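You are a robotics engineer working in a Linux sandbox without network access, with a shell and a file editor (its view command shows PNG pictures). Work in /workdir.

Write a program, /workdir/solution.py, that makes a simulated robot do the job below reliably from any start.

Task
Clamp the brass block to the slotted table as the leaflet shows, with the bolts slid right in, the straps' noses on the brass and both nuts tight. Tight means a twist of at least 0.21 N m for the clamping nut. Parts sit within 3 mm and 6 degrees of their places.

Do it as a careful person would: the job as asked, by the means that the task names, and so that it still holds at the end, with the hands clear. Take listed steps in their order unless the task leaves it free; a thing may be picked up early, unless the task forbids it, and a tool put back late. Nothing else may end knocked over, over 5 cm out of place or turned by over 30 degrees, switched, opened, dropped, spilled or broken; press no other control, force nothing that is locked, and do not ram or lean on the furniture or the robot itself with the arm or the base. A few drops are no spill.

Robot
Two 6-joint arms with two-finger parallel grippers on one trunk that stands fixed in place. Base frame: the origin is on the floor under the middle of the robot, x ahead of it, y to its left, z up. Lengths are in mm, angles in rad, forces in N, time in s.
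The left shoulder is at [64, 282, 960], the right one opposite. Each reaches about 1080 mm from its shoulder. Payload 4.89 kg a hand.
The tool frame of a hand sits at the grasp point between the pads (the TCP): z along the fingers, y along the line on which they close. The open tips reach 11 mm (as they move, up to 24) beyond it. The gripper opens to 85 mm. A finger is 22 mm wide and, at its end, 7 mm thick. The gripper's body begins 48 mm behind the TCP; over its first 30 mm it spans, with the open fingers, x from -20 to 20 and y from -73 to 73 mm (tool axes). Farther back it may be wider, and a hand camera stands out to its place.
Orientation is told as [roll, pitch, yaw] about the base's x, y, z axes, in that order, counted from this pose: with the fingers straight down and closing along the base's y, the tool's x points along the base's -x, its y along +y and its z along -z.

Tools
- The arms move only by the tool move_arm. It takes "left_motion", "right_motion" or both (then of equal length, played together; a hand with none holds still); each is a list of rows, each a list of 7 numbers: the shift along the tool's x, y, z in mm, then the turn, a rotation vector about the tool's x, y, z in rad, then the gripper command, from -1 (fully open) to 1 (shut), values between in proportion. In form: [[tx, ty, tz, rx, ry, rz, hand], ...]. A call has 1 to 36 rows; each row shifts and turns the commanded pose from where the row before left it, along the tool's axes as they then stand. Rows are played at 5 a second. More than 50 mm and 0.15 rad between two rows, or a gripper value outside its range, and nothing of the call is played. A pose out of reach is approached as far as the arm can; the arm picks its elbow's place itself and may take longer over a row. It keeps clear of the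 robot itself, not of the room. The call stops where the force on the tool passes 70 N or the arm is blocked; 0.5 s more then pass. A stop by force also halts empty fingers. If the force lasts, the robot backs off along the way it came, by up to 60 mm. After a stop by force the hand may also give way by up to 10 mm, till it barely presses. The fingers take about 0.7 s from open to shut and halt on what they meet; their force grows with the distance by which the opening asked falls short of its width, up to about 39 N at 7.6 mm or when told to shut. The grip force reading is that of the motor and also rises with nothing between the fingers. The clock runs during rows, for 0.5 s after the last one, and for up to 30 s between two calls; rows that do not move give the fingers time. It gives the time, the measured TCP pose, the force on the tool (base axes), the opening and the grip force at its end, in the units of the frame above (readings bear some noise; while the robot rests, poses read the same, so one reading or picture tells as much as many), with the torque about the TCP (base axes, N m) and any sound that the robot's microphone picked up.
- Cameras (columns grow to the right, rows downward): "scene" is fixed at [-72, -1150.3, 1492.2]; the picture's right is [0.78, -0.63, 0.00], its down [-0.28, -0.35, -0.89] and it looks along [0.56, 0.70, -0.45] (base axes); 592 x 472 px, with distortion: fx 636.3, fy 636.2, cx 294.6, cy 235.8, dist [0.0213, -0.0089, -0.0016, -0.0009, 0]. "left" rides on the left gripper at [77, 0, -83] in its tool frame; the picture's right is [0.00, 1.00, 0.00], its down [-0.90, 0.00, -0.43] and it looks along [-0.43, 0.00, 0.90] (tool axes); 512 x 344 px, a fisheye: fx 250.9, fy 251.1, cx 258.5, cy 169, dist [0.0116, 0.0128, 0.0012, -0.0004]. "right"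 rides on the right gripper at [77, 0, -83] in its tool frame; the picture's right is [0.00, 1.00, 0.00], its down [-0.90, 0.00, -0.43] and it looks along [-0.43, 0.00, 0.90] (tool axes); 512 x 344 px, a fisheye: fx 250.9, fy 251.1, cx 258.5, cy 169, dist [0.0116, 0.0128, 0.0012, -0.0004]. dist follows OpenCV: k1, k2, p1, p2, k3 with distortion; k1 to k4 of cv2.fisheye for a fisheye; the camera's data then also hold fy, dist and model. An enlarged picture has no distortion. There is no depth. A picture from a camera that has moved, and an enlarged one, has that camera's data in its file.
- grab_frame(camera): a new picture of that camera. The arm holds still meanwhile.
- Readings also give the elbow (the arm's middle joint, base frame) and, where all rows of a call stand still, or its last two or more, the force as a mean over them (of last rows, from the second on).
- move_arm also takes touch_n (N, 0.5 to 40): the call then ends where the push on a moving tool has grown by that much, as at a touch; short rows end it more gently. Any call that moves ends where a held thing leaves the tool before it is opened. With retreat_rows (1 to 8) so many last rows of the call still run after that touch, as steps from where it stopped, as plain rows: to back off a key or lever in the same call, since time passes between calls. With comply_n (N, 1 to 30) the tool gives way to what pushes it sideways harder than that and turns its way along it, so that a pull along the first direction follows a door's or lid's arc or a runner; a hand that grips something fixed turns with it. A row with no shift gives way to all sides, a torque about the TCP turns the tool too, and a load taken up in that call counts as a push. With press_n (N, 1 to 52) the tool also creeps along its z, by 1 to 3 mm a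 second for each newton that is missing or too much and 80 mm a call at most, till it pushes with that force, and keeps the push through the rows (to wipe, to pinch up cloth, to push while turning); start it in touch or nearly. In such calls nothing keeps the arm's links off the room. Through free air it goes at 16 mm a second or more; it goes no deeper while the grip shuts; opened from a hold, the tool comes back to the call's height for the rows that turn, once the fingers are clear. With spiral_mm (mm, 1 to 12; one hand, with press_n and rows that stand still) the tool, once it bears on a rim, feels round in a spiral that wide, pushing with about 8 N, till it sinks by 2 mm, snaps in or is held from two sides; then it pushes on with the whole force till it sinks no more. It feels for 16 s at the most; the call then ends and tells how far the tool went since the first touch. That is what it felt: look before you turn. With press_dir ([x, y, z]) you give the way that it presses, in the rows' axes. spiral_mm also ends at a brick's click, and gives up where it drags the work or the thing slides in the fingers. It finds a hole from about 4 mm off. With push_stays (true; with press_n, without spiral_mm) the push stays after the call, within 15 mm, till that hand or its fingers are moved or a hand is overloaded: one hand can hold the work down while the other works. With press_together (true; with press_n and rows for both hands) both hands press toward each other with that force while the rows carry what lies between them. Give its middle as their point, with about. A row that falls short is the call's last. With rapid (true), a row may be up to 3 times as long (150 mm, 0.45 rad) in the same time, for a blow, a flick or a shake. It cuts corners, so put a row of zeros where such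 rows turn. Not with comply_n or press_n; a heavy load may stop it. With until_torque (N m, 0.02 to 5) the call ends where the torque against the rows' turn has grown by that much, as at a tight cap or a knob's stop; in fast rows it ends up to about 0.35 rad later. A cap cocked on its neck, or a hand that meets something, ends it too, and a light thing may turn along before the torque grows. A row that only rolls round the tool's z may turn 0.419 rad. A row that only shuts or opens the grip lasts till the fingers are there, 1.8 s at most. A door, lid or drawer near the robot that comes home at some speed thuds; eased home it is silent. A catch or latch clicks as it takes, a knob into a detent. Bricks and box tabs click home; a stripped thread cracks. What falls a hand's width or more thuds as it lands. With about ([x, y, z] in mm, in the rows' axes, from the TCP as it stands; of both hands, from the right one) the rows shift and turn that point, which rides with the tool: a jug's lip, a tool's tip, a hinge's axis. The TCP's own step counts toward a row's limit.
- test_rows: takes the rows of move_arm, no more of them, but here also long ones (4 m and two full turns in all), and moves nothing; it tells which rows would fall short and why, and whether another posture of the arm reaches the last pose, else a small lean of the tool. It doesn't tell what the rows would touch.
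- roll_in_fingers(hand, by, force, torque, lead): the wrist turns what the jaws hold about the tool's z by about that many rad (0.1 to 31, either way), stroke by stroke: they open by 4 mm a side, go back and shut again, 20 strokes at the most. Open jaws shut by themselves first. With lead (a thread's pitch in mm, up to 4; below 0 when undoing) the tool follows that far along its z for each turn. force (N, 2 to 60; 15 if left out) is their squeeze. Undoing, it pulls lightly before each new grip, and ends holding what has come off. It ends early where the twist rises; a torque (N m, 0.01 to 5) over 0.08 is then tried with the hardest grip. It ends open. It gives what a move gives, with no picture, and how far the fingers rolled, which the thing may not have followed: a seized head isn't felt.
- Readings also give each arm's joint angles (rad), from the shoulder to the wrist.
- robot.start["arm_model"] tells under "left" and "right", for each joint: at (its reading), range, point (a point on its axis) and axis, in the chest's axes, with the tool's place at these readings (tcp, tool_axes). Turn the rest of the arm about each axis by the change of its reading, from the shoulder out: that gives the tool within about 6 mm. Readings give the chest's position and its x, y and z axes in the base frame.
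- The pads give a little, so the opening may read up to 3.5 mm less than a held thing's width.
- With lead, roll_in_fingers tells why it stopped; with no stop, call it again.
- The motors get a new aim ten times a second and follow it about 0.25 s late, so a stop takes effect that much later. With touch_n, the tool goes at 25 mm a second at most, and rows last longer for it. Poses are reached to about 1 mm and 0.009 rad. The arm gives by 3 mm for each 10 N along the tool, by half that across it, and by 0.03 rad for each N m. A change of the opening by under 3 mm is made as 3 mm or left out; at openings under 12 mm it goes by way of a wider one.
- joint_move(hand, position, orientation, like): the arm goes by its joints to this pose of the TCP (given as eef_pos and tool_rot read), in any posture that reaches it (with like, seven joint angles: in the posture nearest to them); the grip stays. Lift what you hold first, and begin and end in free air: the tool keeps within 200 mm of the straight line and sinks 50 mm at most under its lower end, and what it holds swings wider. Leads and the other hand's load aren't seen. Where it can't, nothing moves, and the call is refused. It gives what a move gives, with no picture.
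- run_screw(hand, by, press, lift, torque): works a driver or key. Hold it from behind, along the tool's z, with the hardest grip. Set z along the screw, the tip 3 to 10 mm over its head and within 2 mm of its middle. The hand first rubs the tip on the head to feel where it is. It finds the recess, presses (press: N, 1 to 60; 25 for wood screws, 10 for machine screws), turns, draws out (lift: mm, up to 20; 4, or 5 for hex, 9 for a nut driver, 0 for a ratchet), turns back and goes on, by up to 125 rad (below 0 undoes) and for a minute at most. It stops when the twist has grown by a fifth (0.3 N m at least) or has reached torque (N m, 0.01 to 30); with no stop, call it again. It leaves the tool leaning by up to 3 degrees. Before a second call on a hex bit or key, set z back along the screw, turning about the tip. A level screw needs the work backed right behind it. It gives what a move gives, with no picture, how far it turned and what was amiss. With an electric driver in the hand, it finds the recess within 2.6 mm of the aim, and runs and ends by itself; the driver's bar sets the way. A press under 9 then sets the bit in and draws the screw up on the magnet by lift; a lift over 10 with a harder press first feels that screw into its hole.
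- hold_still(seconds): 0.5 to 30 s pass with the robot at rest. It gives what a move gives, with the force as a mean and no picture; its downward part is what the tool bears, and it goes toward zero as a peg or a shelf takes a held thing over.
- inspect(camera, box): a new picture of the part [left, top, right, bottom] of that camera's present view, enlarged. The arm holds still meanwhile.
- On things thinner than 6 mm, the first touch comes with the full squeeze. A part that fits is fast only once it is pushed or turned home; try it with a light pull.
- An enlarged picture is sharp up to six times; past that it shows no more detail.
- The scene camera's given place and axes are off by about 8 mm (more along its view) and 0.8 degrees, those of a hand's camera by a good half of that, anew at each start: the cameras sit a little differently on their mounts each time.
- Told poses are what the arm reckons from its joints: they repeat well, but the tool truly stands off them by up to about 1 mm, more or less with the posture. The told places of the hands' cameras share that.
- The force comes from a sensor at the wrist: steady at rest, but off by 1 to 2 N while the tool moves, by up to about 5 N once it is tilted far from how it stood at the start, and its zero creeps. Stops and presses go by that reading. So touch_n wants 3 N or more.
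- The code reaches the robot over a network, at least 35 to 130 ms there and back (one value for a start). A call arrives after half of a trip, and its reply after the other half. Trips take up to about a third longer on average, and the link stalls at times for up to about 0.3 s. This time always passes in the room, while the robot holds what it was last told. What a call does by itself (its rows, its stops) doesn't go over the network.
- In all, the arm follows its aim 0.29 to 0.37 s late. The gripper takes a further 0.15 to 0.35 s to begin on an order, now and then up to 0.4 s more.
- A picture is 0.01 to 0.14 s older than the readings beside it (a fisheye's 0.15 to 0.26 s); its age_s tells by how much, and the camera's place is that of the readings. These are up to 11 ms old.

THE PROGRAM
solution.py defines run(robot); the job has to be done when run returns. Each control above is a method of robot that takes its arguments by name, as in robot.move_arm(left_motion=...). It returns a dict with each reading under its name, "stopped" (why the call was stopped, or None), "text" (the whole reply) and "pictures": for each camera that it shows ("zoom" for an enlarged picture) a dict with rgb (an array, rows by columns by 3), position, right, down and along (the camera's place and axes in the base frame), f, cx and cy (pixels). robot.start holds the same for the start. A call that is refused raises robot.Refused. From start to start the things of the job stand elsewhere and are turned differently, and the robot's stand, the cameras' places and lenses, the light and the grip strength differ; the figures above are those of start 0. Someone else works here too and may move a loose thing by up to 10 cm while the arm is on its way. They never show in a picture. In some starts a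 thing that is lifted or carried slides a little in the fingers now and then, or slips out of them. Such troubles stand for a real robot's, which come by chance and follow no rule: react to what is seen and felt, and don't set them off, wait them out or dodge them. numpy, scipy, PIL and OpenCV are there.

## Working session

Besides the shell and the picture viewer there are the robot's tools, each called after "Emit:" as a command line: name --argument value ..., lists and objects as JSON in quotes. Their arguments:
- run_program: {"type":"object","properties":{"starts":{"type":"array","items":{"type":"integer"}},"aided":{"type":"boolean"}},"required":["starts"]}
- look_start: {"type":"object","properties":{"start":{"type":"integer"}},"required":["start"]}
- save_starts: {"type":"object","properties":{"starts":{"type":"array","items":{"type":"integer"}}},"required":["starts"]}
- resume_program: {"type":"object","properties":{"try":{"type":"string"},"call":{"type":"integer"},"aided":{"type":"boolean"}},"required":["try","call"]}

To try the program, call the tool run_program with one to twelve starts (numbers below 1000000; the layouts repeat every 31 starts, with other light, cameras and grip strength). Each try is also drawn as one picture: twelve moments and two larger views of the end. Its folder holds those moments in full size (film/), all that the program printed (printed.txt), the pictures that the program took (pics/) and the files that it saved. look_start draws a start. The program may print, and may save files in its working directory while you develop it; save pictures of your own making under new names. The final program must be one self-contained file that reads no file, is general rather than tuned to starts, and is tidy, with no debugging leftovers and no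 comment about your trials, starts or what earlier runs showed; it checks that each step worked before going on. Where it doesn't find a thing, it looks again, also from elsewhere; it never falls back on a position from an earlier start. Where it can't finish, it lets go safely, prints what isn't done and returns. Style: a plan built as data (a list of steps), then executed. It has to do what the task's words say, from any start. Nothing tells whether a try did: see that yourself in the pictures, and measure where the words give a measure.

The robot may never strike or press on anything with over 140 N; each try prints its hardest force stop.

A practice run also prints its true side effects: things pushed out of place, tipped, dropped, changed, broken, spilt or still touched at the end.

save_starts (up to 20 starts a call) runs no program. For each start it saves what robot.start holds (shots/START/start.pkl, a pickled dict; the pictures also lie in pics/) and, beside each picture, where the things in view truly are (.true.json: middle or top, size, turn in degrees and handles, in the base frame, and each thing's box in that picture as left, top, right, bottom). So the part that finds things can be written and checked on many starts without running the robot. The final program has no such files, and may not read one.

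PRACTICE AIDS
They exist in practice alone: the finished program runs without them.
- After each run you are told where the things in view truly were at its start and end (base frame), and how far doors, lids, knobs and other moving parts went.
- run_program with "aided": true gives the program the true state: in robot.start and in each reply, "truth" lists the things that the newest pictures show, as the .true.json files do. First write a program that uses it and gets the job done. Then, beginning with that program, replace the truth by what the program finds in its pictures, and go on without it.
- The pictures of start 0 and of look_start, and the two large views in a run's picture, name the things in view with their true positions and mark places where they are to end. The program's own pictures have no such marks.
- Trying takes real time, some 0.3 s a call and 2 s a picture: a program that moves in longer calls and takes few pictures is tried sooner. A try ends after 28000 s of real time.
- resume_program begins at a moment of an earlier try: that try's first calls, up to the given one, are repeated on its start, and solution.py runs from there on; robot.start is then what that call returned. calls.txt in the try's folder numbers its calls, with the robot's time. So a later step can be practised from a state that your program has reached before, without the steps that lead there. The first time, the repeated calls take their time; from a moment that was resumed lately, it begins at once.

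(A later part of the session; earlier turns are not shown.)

```bash
cd /workdir; sed -n 420,470p src/60_job.py; cat src/50_planning.py; cat src/30_arm.py
```

```text
            self.scene.park(arm)


# ------------------------------------------------------------------ the plan

# what is done; to which kind of part; its seat in the table's frame; how far it sinks where it is put in;
# the shift from the seat to there; how it is driven along that; how much the hand may slant; and the steps
# whose parts it lies on
Step = namedtuple("Step", "name kind seat rise entry drive slant on", defaults=(0 * X, None, 0.41, ()))
BOLT_ALONG, POCKET_ALONG = 50.1, 110.5
ENDS = (("first", 1), ("second", -1))
BOLT_IN, PLATE_ON, BRASS_IN = "slide the {} bolt in", "set the nest plate on the pins", "lay the brass in the nest"
HEEL_IN, STRAP_ON, NUT_ON = "stand the {} heel block at its marks", "lay the {} strap on", "screw the {} nut tight"


def place(along, up):
    """A seat over the slot, facing the table's middle."""
    return pose(spin(Z * np.pi * (along > 0)), (along, 0, up))


PLAN = (
    [Step(BOLT_IN.format(end), BOLT, place(s * BOLT_ALONG, -SLOT_DEPTH), SLOT_DEPTH,
          entry=s * (POCKET_ALONG - BOLT_ALONG) * X, drive=Job.slide_home) for end, s in ENDS]
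    + [Step(PLATE_ON, PLATE, place(0, 0), 8.0),
       Step(BRASS_IN, BRASS, place(0, NEST_FLOOR + 6.9), 4.0, on=(PLATE_ON,))]
    + [Step(HEEL_IN.format(end), HEEL, place(s * MARK_ALONG, 0), 3.8) for end, s in ENDS]
    + [Step(STRAP_ON.format(end), STRAP, place(s * BOLT_ALONG, PACK_HEIGHT), 22.6,
            on=(BOLT_IN.format(end), HEEL_IN.format(end), BRASS_IN)) for end, s in ENDS]
    + [Step(NUT_ON.format(end), NUT, place(s * BOLT_ALONG, PACK_HEIGHT + STRAP_HEIGHT), 5.5, entry=THREAD * Z,
            drive=Job.screw_home, slant=0.06, on=(BOLT_IN.format(end), STRAP_ON.format(end))) for end, s in ENDS]
)


def run(robot):
    job = Job(robot)
    try:
        job.scene.survey()
        job.carry_out(PLAN)
    except Trouble as trouble:
        print(f"Giving up: {trouble}.")
    try:
        job.finish()
    except Trouble as trouble:
        print(f"The hands are not parked: {trouble}.")
    undone = [step.name for step in PLAN if not job.part_of(step.name) or step.name in job.amiss]
    print("Not done: " + "; ".join(undone) + "." if undone else "The brass block is clamped.")
# ------------------------------------------------------------------ choosing how to take a part

RELEASE_PLAY, STEEPEST = 6.5, 0.96
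SLANTS, ASIDES = [*range(-165, 181, 15), -22.5, -7.5, 7.5, 22.5], (0, -5.5, 5.5, -8, 8)
# the tool's poses in the part's frame, the widths gripped, the openings to come with, and what each costs
Grasps = namedtuple("Grasps", "tools widths openings costs")
Move = namedtuple("Move", "cost arm grasp width opening end final")


def pinched(kind, tool, width):
    """How far the pads reach over what they grip, and the opening that just passes what lies between them."""
    x, y, z = apply(inv(tool), kind.shape.points).T
    over = np.minimum(fingertip(width) - z, 2 * (11.5 - np.abs(x)))
    y, over = y[over > 0], over[over > 0]
    if len(y) < 8 or np.ptp(y) < 0.85 * width:
        return 0.0, OPEN
    return min(over[y > y.max() - 0.3].max(), over[y < y.min() + 0.3].max()), 2 * np.abs(y).max()


@functools.cache
def grasps_of(name):
    kind = next(kind for kind in KINDS if kind.name == name)
    rows = []
    for (axis, width), slant, depth, aside in itertools.product(kind.grips, SLANTS, kind.depths, ASIDES):
        oblique = np.abs(axis).max() < 0.999
        if aside and (not 25 < slant % 90 < 65 or depth < kind.depths[2]) or oblique and abs(slant) > 25:
            continue
        approach = spin(axis * np.radians(slant)) @ (-Z if abs(axis[2]) < 0.5 else X)
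        place = kind.grip_point + approach * (depth - fingertip(width)) + aside * np.cross(axis, approach)
        tools = [pose(np.c_[np.cross(y, approach), y, approach], place) for y in (axis, -axis)]
        bite, _ = pinched(kind, tools[0], width)
        for play in (14, 7):
            opening = min(width + play, OPEN)
            if bite > 2.4 and kind.shape.outside(apply(tools[0], finger_points(width, opening))).min() > 0:
                cost = (0.3 * (kind.depths[0] - depth) + 3 * ramp(bite, 7, 2.4) + 0.05 * abs(aside) + (play < 10)
                        + 0.7 * (width != kind.grips[0][1]))
                rows += [(tool, width, opening, cost) for tool in tools]
    return Grasps(*map(np.array, zip(*rows)))


def loose_grasps(shape, T):
    """Grasps anywhere on a part at T that are only roughly square to two of its faces: it settles as the jaws shut."""
    rows = []
    for yaw, cant, slant in itertools.product(np.arange(12) * np.pi / 12, np.arange(-3, 4) * 0.2, np.arange(-2, 3) * 0.35):
        R = T[:3, :3].T @ spin(Z * yaw) @ spin(X * (np.pi + cant)) @ spin(Y * slant)
        x, y, z = ((shape.points - shape.middle) @ R).T
        square = np.maximum(np.abs(shape.first @ R[:, 1]), np.abs(shape.second @ R[:, 1]))
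        for aside in np.arange(-24, 25, 6)[np.abs(np.arange(-24, 25, 6)) < np.ptp(x) / 2 + 3]:
            beside = 2 * (11.5 - np.abs(x - aside))
            for tip in z[beside > 0].min(initial=99) + np.array([3.5, 5, 7, 10, 14, 19]):
                over = np.minimum(tip - z, beside)
                low, high = y[over > 0].min(initial=99), y[over > 0].max(initial=-99)
                sides = [(over > 0) & (np.abs(y - end) < 0.4) for end in (low, high)]
                bite, askew = (min(each[side].max(initial=0) for side in sides) for each in (over, square))
                width = 3 * np.ceil((high - low) / 3)
                if bite > 2.4 and askew > 0.88 and 5 < width < OPEN - 3:
                    cost = 5 * ramp(bite, 8, 2.4) + 10 * np.arccos(min(askew, 1)) + 0.12 * abs(aside)
                    tool = pose(R, shape.middle + R @ (aside, (low + high) / 2, tip - fingertip(width)))
                    rows += [(tool @ pose(spin(Z * half)), width, min(width + play, OPEN), cost + 6 / play)
                             for half in (0, np.pi) for play in (3, 9)]
    return Grasps(*map(np.array, zip(*rows)))


def rated(arm, terrain, tools, widths, openings, wanted=True, backs=(0, 15, CLEAR)):
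    """What it costs to bring the hand to each pose along its own axis; infinite where it can't be done."""
    lean = np.arccos(np.clip(-tools[:, 2, 2], -1, 1))
    costs = np.full(len(tools), np.inf)
    for width, opening in set(zip(widths, openings)):
        index = np.flatnonzero((widths == width) & (openings == opening) & (lean < STEEPEST) & wanted)
        fingers = finger_points(width, opening)
        for back in backs:
            index = index[arm.reaches(backed(tools[index], back), 7.0 if back < CLEAR else 1.0)]
            index = index[terrain.room(backed(tools[index], back), fingers, terrain.near) > 0.8]
            index = index[arm.body_room(terrain, backed(tools[index], back), opening) > 0]
        posture = arm.posture(tools[index])
        cramped = 1.5 * (terrain.room(tools[index], fingers, terrain.middling) < 0)
        costs[index] = (2 * lean[index] ** 2 + 0.06 * posture.roll ** 2 + ramp(posture.slack, 50, 10) + cramped
                        + ramp(arm.body_room(terrain, tools[index], opening), 12, 0))
    return costs


class Planner:
    """Finds the next move of a part towards its seat: straight there, or to a place where it is taken afresh."""

    def __init__(self, scene, part, step, seat, clutter=True):
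        self.scene, self.part, self.kind, self.step, self.seat = scene, part, part.kind, step, seat
        self.terrain = scene.terrain(part, clutter=clutter)

    def at_rest(self, poses, grasps):
        """The costs for each pose of the part, arm and grasp."""
        return np.reshape([rated(arm, self.terrain, T @ grasps.tools, grasps.widths, grasps.openings)
                           for T in poses for arm in self.scene.arms], (len(poses), 2, len(grasps.tools)))

    def at_seat(self, arm, T, grasps):
        """Covers the seat and the way into it."""
        slant = np.arccos(np.clip(-grasps.tools[:, 2, 2], -1, 1))
        costs = np.where(slant <= self.step.slant, 3 * slant + 2 * (arm.side == "left"), np.inf)
        entry = shifted(T, self.scene.table[:3, :3] @ self.step.entry)
        for station, backs in ((T, (0, 15, CLEAR)), (entry, (0,)), (shifted(entry, (self.step.rise + 5) * Z), (0,))):
            costs += rated(arm, self.terrain, station @ grasps.tools, grasps.widths, grasps.widths + RELEASE_PLAY,
                           np.isfinite(costs), backs) / 2
        return costs

    def set_down_poses(self, ups):
        shape = self.kind.shape
        turns = [spin(Z * yaw) @ aligning(up, Z) for up in ups for yaw in np.radians(np.arange(0, 360, 30))]
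        return [pose(R, place - (R @ shape.middle) * (1, 1, 0) - (shape.corners @ R[2]).min() * Z)
                for place in self.scene.free_places(self.terrain, self.kind) for R in turns]

    def stages(self, grasps):
        """Where a move may end, backwards from the seat: the poses, and the costs for each pose, arm and grasp."""
        ends = alike_poses(self.kind, self.seat)
        yield ends, np.array([[self.at_seat(arm, T, grasps) for arm in self.scene.arms] for T in ends])
        ends = self.set_down_poses([Z])
        yield ends, self.at_rest(ends, grasps)
        ends = self.set_down_poses([up for up in self.kind.rests[1:] if up[2] < 0.2])
        yield from itertools.repeat((ends, self.at_rest(ends, grasps)), 3)

    def best(self, grasps, first):
        """The first of the fewest moves to the seat; first holds the cost of each arm's having each grasp."""
        onward = np.full(first.shape, np.inf)
        for stage, (ends, costs) in enumerate(self.stages(grasps)):
            if not ends:
                break
            costs = costs + grasps.costs + (3 + (costs + onward).min((1, 2), keepdims=True) if stage else 0)
            onward = np.minimum(onward, costs.min(0))
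            end, arm, k = np.unravel_index((first + costs).argmin(), costs.shape)
            cost = first[arm, k] + costs[end, arm, k]
            if np.isfinite(cost):
                return Move(cost, self.scene.arms[arm], grasps.tools[k], grasps.widths[k], grasps.openings[k],
                            ends[end], stage == 0)
        return None

    def taken_as(self, move, poses):
        """Of the poses that look alike, takes the part to lie in the one that suits the move."""
        if move:
            tools, count = np.array(poses) @ move.grasp, len(poses)
            costs = rated(move.arm, self.terrain, tools, np.full(count, move.width), np.full(count, move.opening))
            self.part.T = poses[costs.argmin()]
        return move

    def from_rest(self):
        grasps, poses = grasps_of(self.kind.name), alike_poses(self.kind, self.part.T)
        first = self.at_rest(poses, grasps).min(0)
        return self.taken_as(self.best(grasps, first), poses) if np.isfinite(first).any() else None

    def anyhow(self):
        """A move that only gets the part out of a tight place."""
        grasps = loose_grasps(self.kind.shape, self.part.T)
        costs = self.at_rest([self.part.T], grasps)[0] + grasps.costs
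        arm, k = np.unravel_index(costs.argmin(), costs.shape)
        move = Move(costs[arm, k], self.scene.arms[arm], grasps.tools[k], grasps.widths[k], grasps.openings[k],
                    None, False)
        return move if np.isfinite(move.cost) else None

    def from_hand(self, arm, grasp, width):
        own = ([grasp], [width], [min(width + RELEASE_PLAY, OPEN)], [0.0])
        grasps = Grasps(*[np.concatenate(pair) for pair in zip(own, grasps_of(self.kind.name))])
        first = np.full((2, len(grasps.tools)), np.inf)
        first[self.scene.arms.index(arm), 0] = 0
        return self.best(grasps, first)


# ------------------------------------------------------------------ room to move

class Terrain:
    """The height of whatever stands on the bench, on a grid of 1 mm."""

    def __init__(self, bench, bodies, least=0.0):
        self.bench = bench
        self.top = np.zeros(AREA_SIZE, np.float32) + np.float32(bench + least)
        for shape, T in bodies:
            for solid in shape.solids:
                self.add(solid, T)
        self.near, self.middling, self.far = (cv2.dilate(self.top, np.ones((n, n))) for n in (3, 8, 21))

    def add(self, solid, T):
        corners = apply(T, solid.corners)
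        low, high = self.cell(corners.min(0)), self.cell(corners.max(0)) + 1
        x, y = np.meshgrid(*(np.arange(low[k], high[k]) + AREA_CORNER[k] for k in (0, 1)), indexing="ij")
        roof, floor = np.full(x.shape, corners[:, 2].max()), np.full(x.shape, corners[:, 2].min())
        normals = solid.planes[:, :3] @ T[:3, :3].T
        for n, d in zip(normals, solid.planes[:, 3] - normals @ T[:3, 3]):
            z = -(n[0] * x + n[1] * y + d) / (n[2] if abs(n[2]) > 1e-6 else 1e-6)
            roof, floor = (np.minimum(roof, z), floor) if n[2] > -1e-6 else (roof, np.maximum(floor, z))
        patch = self.top[low[0]:high[0], low[1]:high[1]]
        np.maximum(patch, np.where(roof >= floor, roof, self.bench), out=patch)

    def cell(self, points):
        return np.clip(np.rint(points[..., :2] - AREA_CORNER).astype(int), 0, np.array(AREA_SIZE) - 1)

    def above(self, points, heights):
        cell = self.cell(points)
        return points[..., 2] - heights[cell[..., 0], cell[..., 1]]

    def room(self, tools, points, heights):
        """For each of the poses, how far the lowest of these points of it stays over the heights."""
        placed = points @ tools[:, :3, :3].transpose(0, 2, 1) + tools[:, None, :3, 3]
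        return self.above(placed, heights).min(1)


def finger_points(width, gap):
    """The fingers' ends in the tool frame, as they shut from gap to width."""
    tip = fingertip(width)
    pad = [(x, tip) for x in (-7, -3.5, 0, 3.5, 7)]
    pad += [(x * s, tip - back) for s in (1, -1) for x, back in ((9.8, 1.2), (11, 4), (11, 9), (11, 16), (11, 26))]
    rib = [(x, tip - back) for x in (-7.5, -2.5, 2.5, 7.5) for back in (6, 14, 26)]
    points = [(x, y, z) for x, z in pad for y in np.linspace(width / 2 + 1, gap / 2 + 7, 4)]
    points += [(x, gap / 2 + y, z) for x, z in rib for y in (10.5, 13.5)]
    return np.vstack([points, np.array(points) * (1, -1, 1)])


def body_points(gap):
    """The rest of the hand with its camera, and the wrist up to its last joint."""
    knuckles = box((-15, 0, 15), np.linspace(-1, 1, 7) * (gap / 2 + 12), (fingertip(gap) - 38,))
    knuckles = knuckles[np.abs(knuckles[:, 1]) > gap / 2 - 1]
    return np.vstack([knuckles, box((-15, 0, 15), np.linspace(-1, 1, 7) * (gap / 2 + 32), (fingertip(gap) - 50,)),
                      box((-20, 0, 20), np.linspace(-1, 1, 9) * (64 + gap / 8), (-70, -95)),
                      box((66, 88), (-20, 0, 20), (-80,)), box((99,), (-20, 0, 20), (-100,)),
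                      box((50,), (0,), (-110,)), box((-55, -38), (-18, 0, 18), (-80, -120)),
                      lathe([(39, z) for z in range(-95, -190, -18)], sides=14),
                      lathe([(48, z) for z in range(-195, -300, -20)], sides=16)])


# ------------------------------------------------------------------ an arm

UPPER_ARM, FOREARM, WRIST_SIDE, WRIST_LINK, HAND_LENGTH = 425.0, 392.2, 133.3, 100.0, 242.0
ROLL_LIMIT, OPEN, SHUT, CLEAR, HOVER = 2.88, 85.0, 0.0, 32.0, 50.0
Posture = namedtuple("Posture", "slack roll wrist wrist_axis")


class Arm:
    """One arm: its reach, the pose that it was last told, its fingers and its camera."""

    def __init__(self, robot, side):
        self.robot, self.side = robot, side
        self.sign = 1 if side == "right" else -1
        self.state = robot.start
        self.base = np.add(self.state["arm_model"][side]["point"][0], self.state["chest position"])
        self.aim, self.opening, self.gains = self.tool, OPEN, np.ones(3)
        self.lens = self.state["pictures"][side]
        axes = np.array([self.lens[k] for k in ("right", "down", "along")]).T
        self.mount = inv(self.tool) @ pose(spin(rotvec(axes)), self.lens["position"])
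        self.home = pose(np.diag([-1.0, 1, -1]), self.base + (440, 20 * self.sign, 110))

    @property
    def tool(self):
        R = Rotation.from_euler("xyz", self.state[self.side + "_tool_rot"]).as_matrix()
        return pose(R @ np.diag([-1.0, 1, -1]), self.state[self.side + "_eef_pos"])

    @property
    def gap(self):
        return self.state[self.side + "_finger_gap"]

    @property
    def force(self):
        return np.array(self.state[self.side + "_contact_force"])

    @property
    def twist(self):
        """The torque with which the work resists a clockwise turn, as seen from above."""
        return self.state[self.side + "_wrist_torque"][2]

    def call(self, control, **arguments):
        try:
            return getattr(self.robot, control)(**arguments)
        except self.robot.Refused as refusal:
            raise Trouble(f"{control} was refused ({refusal})") from refusal

    def posture(self, tools):
        """For each pose: the reach to spare, the last joint's angle and where the wrist's first joint is."""
        z = tools[:, :3, 2]
        centre = tools[:, :3, 3] - HAND_LENGTH * z - self.base
        far = np.maximum(np.linalg.norm(centre[:, :2], axis=1), WRIST_SIDE)
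        a = np.arctan2(centre[:, 1], centre[:, 0]) - self.sign * np.arcsin(WRIST_SIDE / far)
        across = np.c_[-np.sin(a), np.cos(a), np.zeros(len(a))]
        link = unit(np.cross(z, across))
        wrist = centre - WRIST_LINK * link - self.sign * WRIST_SIDE * across
        slack = UPPER_ARM + FOREARM - np.linalg.norm(wrist, axis=1)
        roll = np.arctan2((tools[:, :3, 1] * link).sum(1), -(tools[:, :3, 0] * link).sum(1))
        return Posture(slack, roll, wrist + self.base, self.sign * across)

    def reaches(self, tools, spare=7.0):
        posture = self.posture(tools)
        return (posture.slack > spare) & (np.abs(posture.roll) < ROLL_LIMIT)

    def nearest(self, T, spare=12.0):
        """T, drawn in towards the arm's foot as far as its reach demands."""
        short = max(spare - self.posture(T[None]).slack[0], 0)
        return shifted(T, -1.1 * short * unit((T[:3, 3] - self.base) * (1, 1, 0)))

    def body_room(self, terrain, tools, gap):
        """How far the hand's body and the wrist stay over the terrain, beyond a safe margin."""
        posture = self.posture(tools)
        along = np.arange(-50, 190, 18)[:, None] * posture.wrist_axis[:, None] + posture.wrist[:, None]
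        wrist = along[:, :, None] + lathe([(25, -52), (55, -20)], sides=6)
        return np.minimum(terrain.room(tools, body_points(gap), terrain.far) - 6,
                          terrain.above(wrist, terrain.far).min((1, 2)) - 12)

    def between(self, start, end, step=30.0, turn=0.13):
        """Poses from start to end, the last joint going the way that its range allows."""
        ends = np.array([start, end])
        rolls = self.posture(ends).roll
        tip = rotvec(aligning(start[:3, 2], end[:3, 2]))
        swing = max(np.linalg.norm(offset(start, end)[3:]), abs(rolls[1] - rolls[0]) + np.linalg.norm(tip))
        count = int(max(np.linalg.norm(offset(start, end)[:3]) / step, swing / turn)) + 1
        shares = np.arange(1, count + 1) / count
        path = np.array([pose(spin(tip * s) @ start[:3, :3], start[:3, 3] * (1 - s) + end[:3, 3] * s) for s in shares])
        missing = rolls[0] + (rolls[1] - rolls[0]) * shares - self.posture(path).roll
        return np.array([T @ pose(spin(Z * a)) for T, a in zip(path, missing)])

    def route(self, terrain, end, load=None, clear=10.0):
        """A way from here to end that keeps the hand, and the load (points in the tool frame), clear."""
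        path = np.concatenate([[self.aim], self.between(self.aim, end, 10.0, 0.06)])
        gap = max(self.gap, self.opening)
        points = finger_points(gap, gap) if load is None else np.vstack([finger_points(gap, gap), load])
        for _ in range(6):
            room = np.minimum(terrain.room(path, points, terrain.far) - clear, self.body_room(terrain, path, gap))
            lift = np.maximum(-room, 0)
            apart = np.abs(np.arange(len(path))[:, None] - np.arange(len(path)))
            path[:, 2, 3] += (lift - 4.0 * np.maximum(apart - 2, 0)).max(1)
            short = np.maximum(4 - self.posture(path).slack, 0)
            if short.max() < 0.5:
                return np.concatenate([path, [end]])
            path[:, :3, 3] -= (1.3 * short)[:, None] * unit((path[:, :3, 3] - self.base) * (1, 1, 0))
        raise Trouble("there is no clear way within reach")

    def follow(self, path, step=24.0, turn=0.12, still=0, **options):
        """Plays the poses as rows, with some still ones at the end; says why it stopped, if it did."""
        poses = [self.aim]
        for k, T in enumerate(path):
            onward = offset(poses[-1], path[min(k + 1, len(path) - 1)])
            corner = k + 1 == len(path) or angle(offset(poses[-1], T)[:3], offset(T, path[k + 1])[:3]) > 0.3
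            if corner or np.linalg.norm(onward[:3]) > step or np.linalg.norm(onward[3:]) > turn:
                last, move = poses[-1], offset(poses[-1], T)
                count = int(max(np.linalg.norm(move[:3]) / step, np.linalg.norm(move[3:]) / turn) - 1e-6) + 1
                poses += [nudged(last, move * (i + 1) / count) for i in range(count)]
        poses += [poses[-1]] * still
        for first in range(0, len(poses) - 1, 36):
            stopped = self.play(poses[first:first + 37], **options)
            if stopped:
                return stopped
        return None

    def play(self, poses, **options):
        moves = [inv(a) @ b for a, b in zip(poses, poses[1:])]
        command = 1 - 2 * self.opening / OPEN
        rows = [np.r_[m[:3, 3], rotvec(m[:3, :3]), command].tolist() for m in moves]
        self.state = self.call("move_arm", **{self.side + "_motion": rows}, **options)
        self.aim = poses[-1]
        if self.state["stopped"]:
            fine = [nudged(a, offset(a, b) * s) for a, b in zip(poses, poses[1:]) for s in np.linspace(0, 1, 12)]
            self.aim = min(fine, key=self.distance)
        if self.distance(self.aim) > 4 or "now the measured" in (self.state["stopped"] or ""):
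            self.aim = self.tool
        return self.state["stopped"]

    def distance(self, T):
        """How far the tool is from T, with a turn counted at 100 mm."""
        return np.linalg.norm(offset(self.tool, T) * (1, 1, 1, 100, 100, 100))

    def steer(self, T):
        """Goes to T through free air, and makes up for what the tool then stands off it."""
        self.follow([T], step=12, turn=0.06, still=3)
        for _ in range(2):
            miss = offset(self.tool, T)
            if np.linalg.norm(miss[:3]) > 0.35 or np.linalg.norm(miss[3:]) > 0.006:
                self.follow([nudged(self.aim, miss)], still=2)
        self.aim = T

    def press(self, force, **options):
        """Pushes straight down with that force."""
        down = (-Z @ self.aim[:3, :3]).tolist()
        self.play([self.aim] * 8, press_n=force, press_dir=down, **options)
        self.aim = self.tool

    def withdraw(self):
        """Draws the hand back along its fingers."""
        path = [self.nearest(backed(self.aim, back), spare) for back, spare in ((15, 0), (CLEAR, 6), (HOVER, 12))]
        self.follow(path, step=12, still=2)

    def set_fingers(self, opening):
        self.opening = float(np.clip(opening, SHUT, OPEN))
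        self.play([self.aim] * 2)
        self.rest()

    def rest(self, seconds=0.5):
        self.state = self.call("hold_still", seconds=seconds)

    def picture(self, point, radius):
        """An enlarged picture of what lies within radius of the point."""
        self.rest()
        tool = self.tool
        x, y, z = apply(inv(tool @ self.mount), point)
        off = max(np.hypot(x, y), 1e-6)
        scale = self.lens["f"] * np.arctan2(off, z) / off
        size = np.array(self.lens["rgb"].shape[1::-1])
        half = np.clip(self.lens["f"] * np.arctan2(radius, np.hypot(off, z)), 42, 160)
        middle = np.clip((self.lens["cx"] + x * scale, self.lens["cy"] + y * scale),
                         (half, 0.6 * half), size - (half, 0.6 * half))
        corners = np.r_[middle - (half, 0.6 * half), middle + (half, 0.6 * half)]
        zoom = self.call("inspect", camera=self.side, box=[int(c) for c in corners])["pictures"]["zoom"]
        return View(zoom, tool @ self.mount, [(hand_shape(self.gap), tool)], self.gains)

    def viewpoint(self, point, distance, tilt, bearing):
        """The pose at which the camera looks at the point from afar, tilt off the vertical towards bearing."""
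        along = np.sin(tilt) * level(bearing) - np.cos(tilt) * Z
        right = level(bearing + np.pi / 2)
        return pose(np.c_[right, np.cross(along, right), along], point - distance * along) @ inv(self.mount)
```

```bash
cd /workdir; cat src/40_scene.py
```

```text
# ------------------------------------------------------------------ what stands where

CLUTTER_HEIGHT, STRAY = 12.0, 170.0
FAINT, SURE, PLAIN = 0.22, 0.45, 0.58
# (distance, tilt, turn from the arm's own bearing) of the camera
CALIBRATING = ((300, 0.5, -1.4), (290, 0.8, -0.3), (280, 0.12, 0), (200, 0.5, 0.4), (300, 0.5, 1.4))
STUDYING = ((185, 0.52, -0.8), (185, 0.52, 0.8), (200, 0.15, 0), (200, 0.85, 0))
OVERSEEING = ((240, 0.4, -1.2), (240, 0.4, 0), (240, 0.4, 1.2))
SEARCHING = (((340, 0.5, -0.4), (340, 0.5, 0.4)), ((280, 0.2, 0), (280, 0.6, -1.2), (280, 0.6, 1.2)))


class Part:
    """A part of the job. T is None while its pose isn't known, traces are the poses that it had last,
    and seat names the step that it serves."""

    def __init__(self, kind):
        self.kind, self.T, self.traces, self.seat = kind, None, [], None

    @property
    def middle(self):
        return apply(self.T, self.kind.shape.middle)


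class Scene:
    """What stands where on the bench, as the hand cameras tell it."""

    def __init__(self, robot):
        self.arms = Arm(robot, "right"), Arm(robot, "left")
        self.table = self.board = self.leaflet = None
        self.bench = min(arm.tool[2, 3] for arm in self.arms) - 250
        self.parts = [Part(kind) for kind in KINDS for _ in range(kind.count)]
        self.clutter = np.zeros(AREA_SIZE, np.float32)
        self.bare = np.zeros(GRID.shape[:2], bool)
        self.refuted = {kind.name: [] for kind in KINDS}
        self.sidestep = 0.0

    def screens(self, *but):
        """The bodies that can hide something."""
        bodies = [(TABLE, self.table), (LEAFLET, self.leaflet)]
        bodies += [(part.kind.shape, part.T) for part in self.parts if part not in but]
        return [(shape, T) for shape, T in bodies if T is not None]

    def terrain(self, *but, least=0.0, clutter=True):
        board = [] if self.board is None else [(BOARD, self.board)]
        return Terrain(self.bench, self.screens(*but) + board, np.maximum(self.clutter * clutter, least))

    def move_table(self, T):
        """Takes T as the table's pose, with all that is seated on it."""
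        for part in self.parts:
            if part.seat:
                part.T = T @ inv(self.table) @ part.T
        self.table = T

    def travel(self, arm, end, held=None, load=None):
        """Takes the hand to end, over all that stands there or might have been put there."""
        for other in self.arms:
            if other is not arm and other.distance(other.home) > 5:
                self.park(other)
        loose = [part for part in self.parts if part is not held and part.seat is None]
        tallest = max([BOLT_LENGTH if part.kind is BOLT else 30.0 for part in loose], default=0.0)
        path = arm.route(self.terrain(held, least=BOARD_HEIGHT + tallest), end, load)
        stopped = arm.follow(path, still=2)
        if stopped:
            raise Trouble(f"the {arm.side} arm was stopped on its way ({stopped})")

    def park(self, arm):
        arm.follow(arm.route(self.terrain(least=80.0), arm.home))

    def arm_for(self, point):
        """The right arm, which works at the table, unless the point is much nearer to the left one."""
        right, left = (np.linalg.norm((point - arm.base)[:2]) for arm in self.arms)
        return self.arms[int(right > 930 and left < right)]

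    def look(self, arm, point, radius, stances):
        """Pictures of the point, from as near to each stance as the arm can get."""
        terrain, views = self.terrain(), []
        arm.opening = OPEN
        for stance in stances:
            changes = box((-20, 0, 30, 70, 130), (-0.2, 0, 0.15, 0.3, 0.5), np.arange(-6, 7) * 0.25)
            changes = changes[np.argsort(np.linalg.norm(changes / (110, 0.45, 1), axis=1))]
            tools = np.array([arm.viewpoint(point, distance, tilt, turn + self.sidestep + heading(point - arm.base))
                              for distance, tilt, turn in stance + changes])
            clear = np.minimum(arm.body_room(terrain, tools, OPEN),
                               terrain.room(tools, finger_points(OPEN, OPEN), terrain.far) - 12) > 0
            for tool in tools[clear & arm.reaches(tools, 20)]:
                eye = (tool @ arm.mount)[:3, 3]
                around = apply(inv(self.leaflet), point + circle(20, 0, sides=6))
                if not LEAFLET.hides(around, apply(inv(self.leaflet), eye), 2.0).any():
                    self.travel(arm, tool)
                    views.append(arm.picture(point, radius))
                    break
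        return views

    def sweep(self, arm, ahead, sides):
        """Pictures from high up, where the hand is clear of all on the bench."""
        views = []
        for side in sides:
            tool = pose(spin(-0.12 * Y) @ arm.home[:3, :3], (ahead, side, arm.home[2, 3] + 30))
            for other in self.arms:
                if other is not arm:
                    other.follow(other.between(other.aim, other.home))
            arm.follow(arm.between(arm.aim, tool), still=2)
            views.append(arm.picture(apply(tool @ arm.mount, (0, -50, 400)), 240))
        return views

    def search(self, name, arm, sides, finder):
        """Sweeps, from further places too, till the finder is sure; gives the pose and the views."""
        views = []
        for ahead, aside in ((700, 0), (620, -80), (740, 80)):
            views += self.sweep(arm, ahead, np.add(sides, aside))
            fit = finder(views)
            if fit and fit.score > SURE:
                return fit.T, views
        raise Trouble(f"the {name} is not to be seen")

    def settle_camera(self, arm, shape, T, radius, earlier):
        """Finds how the camera truly sits on the hand, from all round a known body; gives that body's pose."""
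        views = self.look(arm, T[:3, 3], radius, CALIBRATING)
        correction, fit = calibrate(shape, T, views + earlier, [(LEAFLET, self.leaflet)])
        if fit.score < SURE:
            raise Trouble(f"the {arm.side} camera's pictures do not agree")
        arm.mount = arm.mount @ correction
        return aligned(fit.T, Z, Z), views + earlier

    def survey(self):
        """Finds the table, the leaflet, the board and the parts."""
        right, left = self.arms
        self.table, views = self.search("slotted table", right, (-60, -220, -380), find_table)
        self.bench = self.table[2, 3] - TABLE_HEIGHT
        self.leaflet, more = self.search("leaflet", right, (self.table[1, 3] - 200,),
                                         lambda more: find_leaflet(views + more, self.bench, self.table))
        self.table, near = self.settle_camera(right, TABLE, self.table, 170, views + more)
        self.bench = self.table[2, 3] - TABLE_HEIGHT
        self.leaflet = (find_leaflet(views + more, self.bench, self.table) or Fit(self.leaflet, 0, 0, 0)).T
        self.park(right)
        self.board, views = self.search("board", left, (300, 160, 20), lambda views: find_board(views, self.bench))
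        self.board, far = self.settle_camera(left, BOARD, self.board, 230, views)
        self.board[2, 3] = self.bench + BOARD_HEIGHT
        near += self.look(right, apply(self.board, (0, 0, 0)) * 0.6 + self.table[:3, 3] * 0.4, 230, [(380, 0.55, 0)])
        for arm, views in ((right, near), (left, far)):
            arm.gains = wood_gains(views, self.board)
            views[:] = [view.painted(view.rgb * arm.gains) for view in views]
        self.find_parts(near + far)
        self.map_bench(near + far)

    def find_parts(self, views):
        """Takes the parts whose pose isn't known to be where the views plainly show such parts."""
        for kind in KINDS:
            if self.lost(kind):
                for fit in self.sightings(kind, views):
                    if self.lost(kind) and fit.score > 0.5 and self.astray(fit.T[:3, 3]) < STRAY and self.new(kind, fit.T):
                        self.lost(kind)[0].T = fit.T

    def sightings(self, kind, views, area=None):
        """What looks like such a part, the likeliest first: found by its colour, or by edges all over the area."""
        terrain, screens = self.terrain(clutter=False), self.screens()
        if area is None:
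            alike = [(part.kind.shape, part.T) for part in self.parts
                     if part.T is not None and part.kind.colour == kind.colour]
            places = spots(kind, views, terrain, alike + [(LEAFLET, self.leaflet)] + [(TABLE, self.table)] * (kind is NUT))
            places.sort(key=lambda spot: np.searchsorted((70, STRAY), self.astray(spot)))
        else:
            places = comb(kind, views, area + np.outer(10 - terrain.above(area, terrain.top), Z), terrain, screens)
        fits = []
        for spot in places[:14]:
            fit = recognise(kind, views, spot, terrain, screens)
            if fit:
                share = colour_share(kind, fit.T, facing(views, spot, screens), screens)
                fits.append(fit._replace(score=fit.score * ramp(share, 0.15, 0.55)))
        return sorted(fits, key=lambda fit: self.astray(fit.T[:3, 3]) / 700 - fit.score)

    def new(self, kind, T):
        """Whether the sighting is neither a known part nor something that has been taken for one in vain."""
        middle = apply(T, kind.shape.middle)
        taken = any(part.kind.shape.outside(apply(inv(part.T), middle)) < 2 for part in self.parts if part.T is not None)
        return not taken and sum(np.linalg.norm(place - middle) < 12 for place in self.refuted[kind.name]) < 2

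    def shows(self, part, T, views):
        """Whether the views show the part at T; None if they do not show that place."""
        shape, screens = part.kind.shape, self.screens(part)
        showing = facing(views, apply(T, shape.middle), screens)
        if len(showing) < 2:
            return None
        fit = refine(shape, T, showing, (3, 2, 1.5), standing(T), screens)
        return bool(fit.score > 0.4 and np.linalg.norm(offset(T, fit.T)[:3]) < 4)

    def update(self, views):
        """Forgets the poses of the loose parts that have moved, and finds the lost ones that plainly show."""
        for part in self.parts:
            if part.T is None:
                part.T = next((T for T in part.traces if self.shows(part, T, views) and self.new(part.kind, T)), None)
            elif part.seat is None and self.shows(part, part.T, views) is False:
                part.traces, part.T = [part.T], None
        self.find_parts(views)

    def astray(self, point):
        """How far the point is from the board and the table."""
        point = np.r_[point[:2], self.bench + 5]
        return max(0, min(BOARD.outside(apply(inv(self.board), point)), TABLE.outside(apply(inv(self.table), point))))

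    def map_bench(self, views):
        """Notes where the bench is bare, and where other things lie on it."""
        mat, seen = overhead(views, coloured(views, "mat"), self.bench + 2, self.screens() + [(BOARD, self.board)])
        other = cv2.morphologyEx((seen & (mat < 0.35)).astype(np.uint8), cv2.MORPH_OPEN, np.ones((3, 3)))
        on_board = BOARD.solids[0].outside(apply(inv(self.board), np.dstack([GRID, mat * 0 + self.bench + 4]))) < 3
        self.clutter = CLUTTER_HEIGHT * np.kron(other & ~on_board, np.ones((2, 2), np.float32))
        self.bare = on_board | (seen & (other == 0))

    def free_places(self, terrain, kind):
        """Bare, flat places within the reach of both arms where a part of this kind has room."""
        top, square = terrain.top[::2, ::2], np.ones((3, 3))
        flat = (cv2.dilate(top, square) - cv2.erode(top, square) < 0.5) & (top < self.bench + BOARD_HEIGHT + 0.5)
        room = CELL * cv2.distanceTransform((flat & self.bare).astype(np.uint8), cv2.DIST_L2, 5)
        far = np.max([np.linalg.norm(GRID - arm.base[:2], axis=2) for arm in self.arms], axis=0)
        merit = np.minimum(room, kind.shape.radius + 30) - 0.2 * np.maximum(far, 800)
        merit[room < kind.shape.solids[0].radius + 5] = -np.inf
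        for _ in range(3):
            cell = np.unravel_index(merit.argmax(), merit.shape)
            if np.isfinite(merit[cell]):
                yield np.r_[GRID[cell], top[cell]]
            merit[np.linalg.norm(GRID - GRID[cell], axis=2) < 45] = -np.inf

    def avoid(self, place):
        self.bare &= np.linalg.norm(GRID - place[:2], axis=2) > 30

    def lost(self, kind):
        return [part for part in self.parts if part.kind is kind and part.T is None]

    def find_again(self, kind):
        """Searches ever more widely, till all parts of this kind are found; says whether they were."""
        missing = self.lost(kind)
        for views, area in self.searches([part.traces[-1][:3, 3] for part in missing if part.traces]):
            self.update(views)
            for part in missing:
                if part.T is not None:
                    self.study(part)
            for within in [None] + [area] * (area is not None):
                if self.lost(kind):
                    self.follow_up(kind, self.sightings(kind, views, within))
            if not self.lost(kind):
                return True
        self.sidestep = 0.6 - self.sidestep
        return False

    def follow_up(self, kind, sightings):
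        """Takes a close look at the best of the doubtful sightings."""
        doubtful = (fit for fit in sightings if fit.score > FAINT and self.new(kind, fit.T))
        for fit in itertools.islice(doubtful, 3):
            for part in self.lost(kind)[:1]:
                part.T = fit.T
                self.study(part)

    def searches(self, places):
        """Gives the views of one search after the other, each with the area to comb in them."""
        for place in places:
            point = np.r_[place[:2], self.bench + 20]
            yield self.look(self.arm_for(point), point, 135, OVERSEEING), point + lattice(70, 70)
        yield self.look_around(SEARCHING[0]), None
        yield self.look_along(self.table, (-65, 65)), apply(self.table, lattice(140, 60))
        yield self.look_along(self.board, (-115, 0, 115)), apply(self.board, lattice(180, 100))
        yield self.look_around(SEARCHING[1]), None

    def look_along(self, T, offsets):
        points = [apply(T, (x, 0, 15)) for x in offsets]
        return [view for point in sorted(points, key=lambda point: -point[1])
                for view in self.look(self.arm_for(point), point, 105 if T is self.table else 135, OVERSEEING)]

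    def look_around(self, stances):
        """Views of the whole work place, by which all that is known of it is brought up to date."""
        middles = [apply(self.board, (x, 0, 0)) for x in (-110, 110)] + [self.table[:3, 3]]
        views = [view for middle in sorted(middles, key=lambda point: -point[1])
                 for view in self.look(self.arm_for(middle), middle, 260, stances)]
        self.move_table(self.located(TABLE, self.table, views, self.screens()[1:], find_table))
        self.board = self.located(BOARD, self.board, views, self.screens()[:2],
                                  lambda views: find_board(views, self.bench))
        self.update(views)
        self.map_bench(views)
        return views

    def located(self, shape, T, views, screens, finder):
        """The pose of the table or the board, which is searched for if it no longer shows at T."""
        if refine(shape, T, views, (2, 1), (T, np.eye(3), (0.3, 0.3, 0.3, 1e-3, 1e-3, 2e-3)), screens).score > SURE:
            return T
        fit = finder(views)
        if not fit or fit.score < SURE:
            return T
        found = shifted(aligned(fit.T, Z, Z), (T[2, 3] - fit.T[2, 3]) * Z)
        return found @ pose(spin(Z * np.pi * (found[:3, 0] @ T[:3, 0] < 0)))

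    def resting(self, part, T, views):
        """The pose made exact by what the part lies on: level where it nearly is, and down on the ground."""
        shape, spreads = part.kind.shape, np.array([5, 5, 5, 0.1, 0.1, 0.1])
        for own in np.vstack([np.eye(3), -np.eye(3)]):
            if angle(T[:3, :3] @ own, Z) < 0.045:
                T, spreads[3:5] = aligned(T, own, Z), 1e-4
        terrain = self.terrain(part, clutter=False)
        gap = terrain.above(apply(T, shape.points), cv2.erode(terrain.top, np.ones((3, 3)))).min()
        if abs(gap) < 2.5:
            T, spreads[2] = shifted(T, -gap * Z), 0.02
        return refine(shape, T, views, (1, 0.7), (T, np.eye(3), spreads), self.screens(part)).T

    def study(self, part):
        """Measures a loose part from near by; says whether it is there."""
        kind, spot = part.kind, apply(part.T, part.kind.shape.solids[0].middle)
        arm, terrain, screens = self.arm_for(spot), self.terrain(part), self.screens(part)
        views = self.look(arm, part.middle, kind.shape.radius + 22, STUDYING[:2])
        fit = recognise(kind, views, spot, terrain, screens, [part.T])
        if not fit or fit.score < PLAIN or fit.T[2, 2] < 0.97:
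            views += self.look(arm, part.middle, kind.shape.radius + 22, STUDYING[2:])
            fit = recognise(kind, views, spot, terrain, screens, [part.T] + [fit.T for fit in [fit] if fit])
        if fit and fit.score < PLAIN:
            leaning = distinct(kind, leaning_guesses(kind, facing(views, spot, screens), spot), 12)
            fit = recognise(kind, views, spot, terrain, screens, [fit.T] + leaning)
        if fit and fit.score > SURE and colour_share(kind, fit.T, views, screens) > 0.3:
            part.T = self.resting(part, refine(kind.shape, fit.T, views, (1, 0.7), screens=screens).T, views)
            part.traces = [part.T]
        else:
            self.refuted[kind.name].append(part.middle)
            part.traces, part.T = part.traces or [part.T], None
        return part.T is not None
```

```bash
cd /workdir; ls runs; grep -l "left the\|leaves the\|slipped" runs/*/calls.txt | head -30; for r in runs/02[2-9]* runs/019* runs/01[4-8]*; do echo $r $(grep -c "Trying again" $r/printed.txt); grep "Trying again" $r/printed.txt | sort | uniq -c | head -4; done
```

```text
002_start0
003_start0
004_start0
005_start0
006_start1
006_start10
006_start18
006_start3
006_start4
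006_start6
007_start0
007_start11
007_start13
007_start15
007_start19
007_start2
007_start3
007_start5
007_start6
007_start7
008_start3
009_start0
010_start0
011_start0
012_start0
013_start0
014_start1
014_start2
015_start1
016_start1
017_start2
018_start2
019_start3
019_start4
019_start5
019_start6
020_start1
021_start1
022_start10
022_start5
022_start6
022_start7
023_start7
024_start7
025_start10
025_start11
025_start15
025_start5
026_start39
026_start40
027_start43
028_start10
029_start10
030_start10
031_start36
031_start40
031_start46
runs/022_start10 0
runs/022_start5 0
runs/022_start6 0
runs/022_start7 0
runs/023_start7 0
runs/024_start7 0
runs/025_start10 1
      1 Trying again to stand the first heel block at its marks: the right arm was stopped on its way (stopped in row 13 (right hand): the held thing left the tool; the commanded pose is now the measured one).
runs/025_start11 2
      1 Trying again to stand the first heel block at its marks: the heel block is no longer where it was.
      1 Trying again to stand the first heel block at its marks: the heel block is not where it was.
runs/025_start15 2
      1 Trying again to screw the first nut tight: the right arm was stopped on its way (stopped in row 6 (right hand): the held thing left the tool; the commanded pose is now the measured one).
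      1 Trying again to stand the second heel block at its marks: the right arm was stopped on its way (stopped in row 7 (right hand): the held thing left the tool; the commanded pose is now the measured one).
runs/025_start5 16
      8 Trying again to screw the second nut tight: move_arm was refused (row 1 steps farther than a row can; nothing moved).
      4 Trying again to screw the second nut tight: the clamping nut does not go in.
      2 Trying again to screw the second nut tight: the right arm was stopped on its way (stopped in row 8 (right hand): the held thing left the tool; the commanded pose is now the measured one).
      1 Trying again to stand the second heel block at its marks: the heel block is no longer where it was.
runs/026_start39 19
      1 Trying again to lay the brass in the nest: dev drop.
      1 Trying again to lay the first strap on: dev drop.
     14 Trying again to lay the second strap on: no strap clamp can be gripped where it lies.
      1 Trying again to slide the first bolt in: dev drop.
runs/026_start40 14
      1 Trying again to slide the second bolt in: dev drop.
     11 Trying again to slide the second bolt in: no slot bolt is to be seen.
      2 Trying again to slide the second bolt in: the slot bolt is not where it was.
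runs/027_start43 4
      1 Trying again to screw the first nut tight: the clamping nut is not in the fingers.
      1 Trying again to screw the first nut tight: the right arm was stopped on its way (stopped in row 6 (right hand): the held thing left the tool; the commanded pose is now the measured one).
      1 Trying again to set the nest plate on the pins: the nest plate is no longer where it was.
      1 Trying again to set the nest plate on the pins: the nest plate is not where it was.
runs/028_start10 0
runs/029_start10 0
runs/019_start3 0
runs/019_start4 1
      1 Trying again to lay the second strap on: the strap clamp is not where it was.
runs/019_start5 13
     11 Trying again to stand the second heel block at its marks: no heel block is to be seen.
      2 Trying again to stand the second heel block at its marks: the heel block is not where it was.
runs/019_start6 14
      9 Trying again to slide the second bolt in: no slot bolt is to be seen.
      4 Trying again to slide the second bolt in: the slot bolt is not where it was.
      1 Trying again to stand the second heel block at its marks: the heel block has slid too far in the fingers.
runs/014_start1 0
runs/014_start2 5
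      3 Trying again to screw the second nut tight: no clamping nut is to be seen.
      1 Trying again to screw the second nut tight: the clamping nut is not where it was.
      1 Trying again to screw the second nut tight: the right arm was stopped on its way (stopped in row 15 (right hand): the held thing left the tool; the commanded pose is now the measured one).
runs/015_start1 0
runs/016_start1 0
runs/017_start2 14
     14 Trying again to lay the brass in the nest: no brass block is to be seen.
runs/018_start2 12
      8 Trying again to screw the second nut tight: no clamping nut is to be seen.
      1 Trying again to screw the second nut tight: the clamping nut is no longer where it was.
      1 Trying again to screw the second nut tight: the clamping nut is not in the fingers.
      2 Trying again to screw the second nut tight: the clamping nut is not where it was.
```

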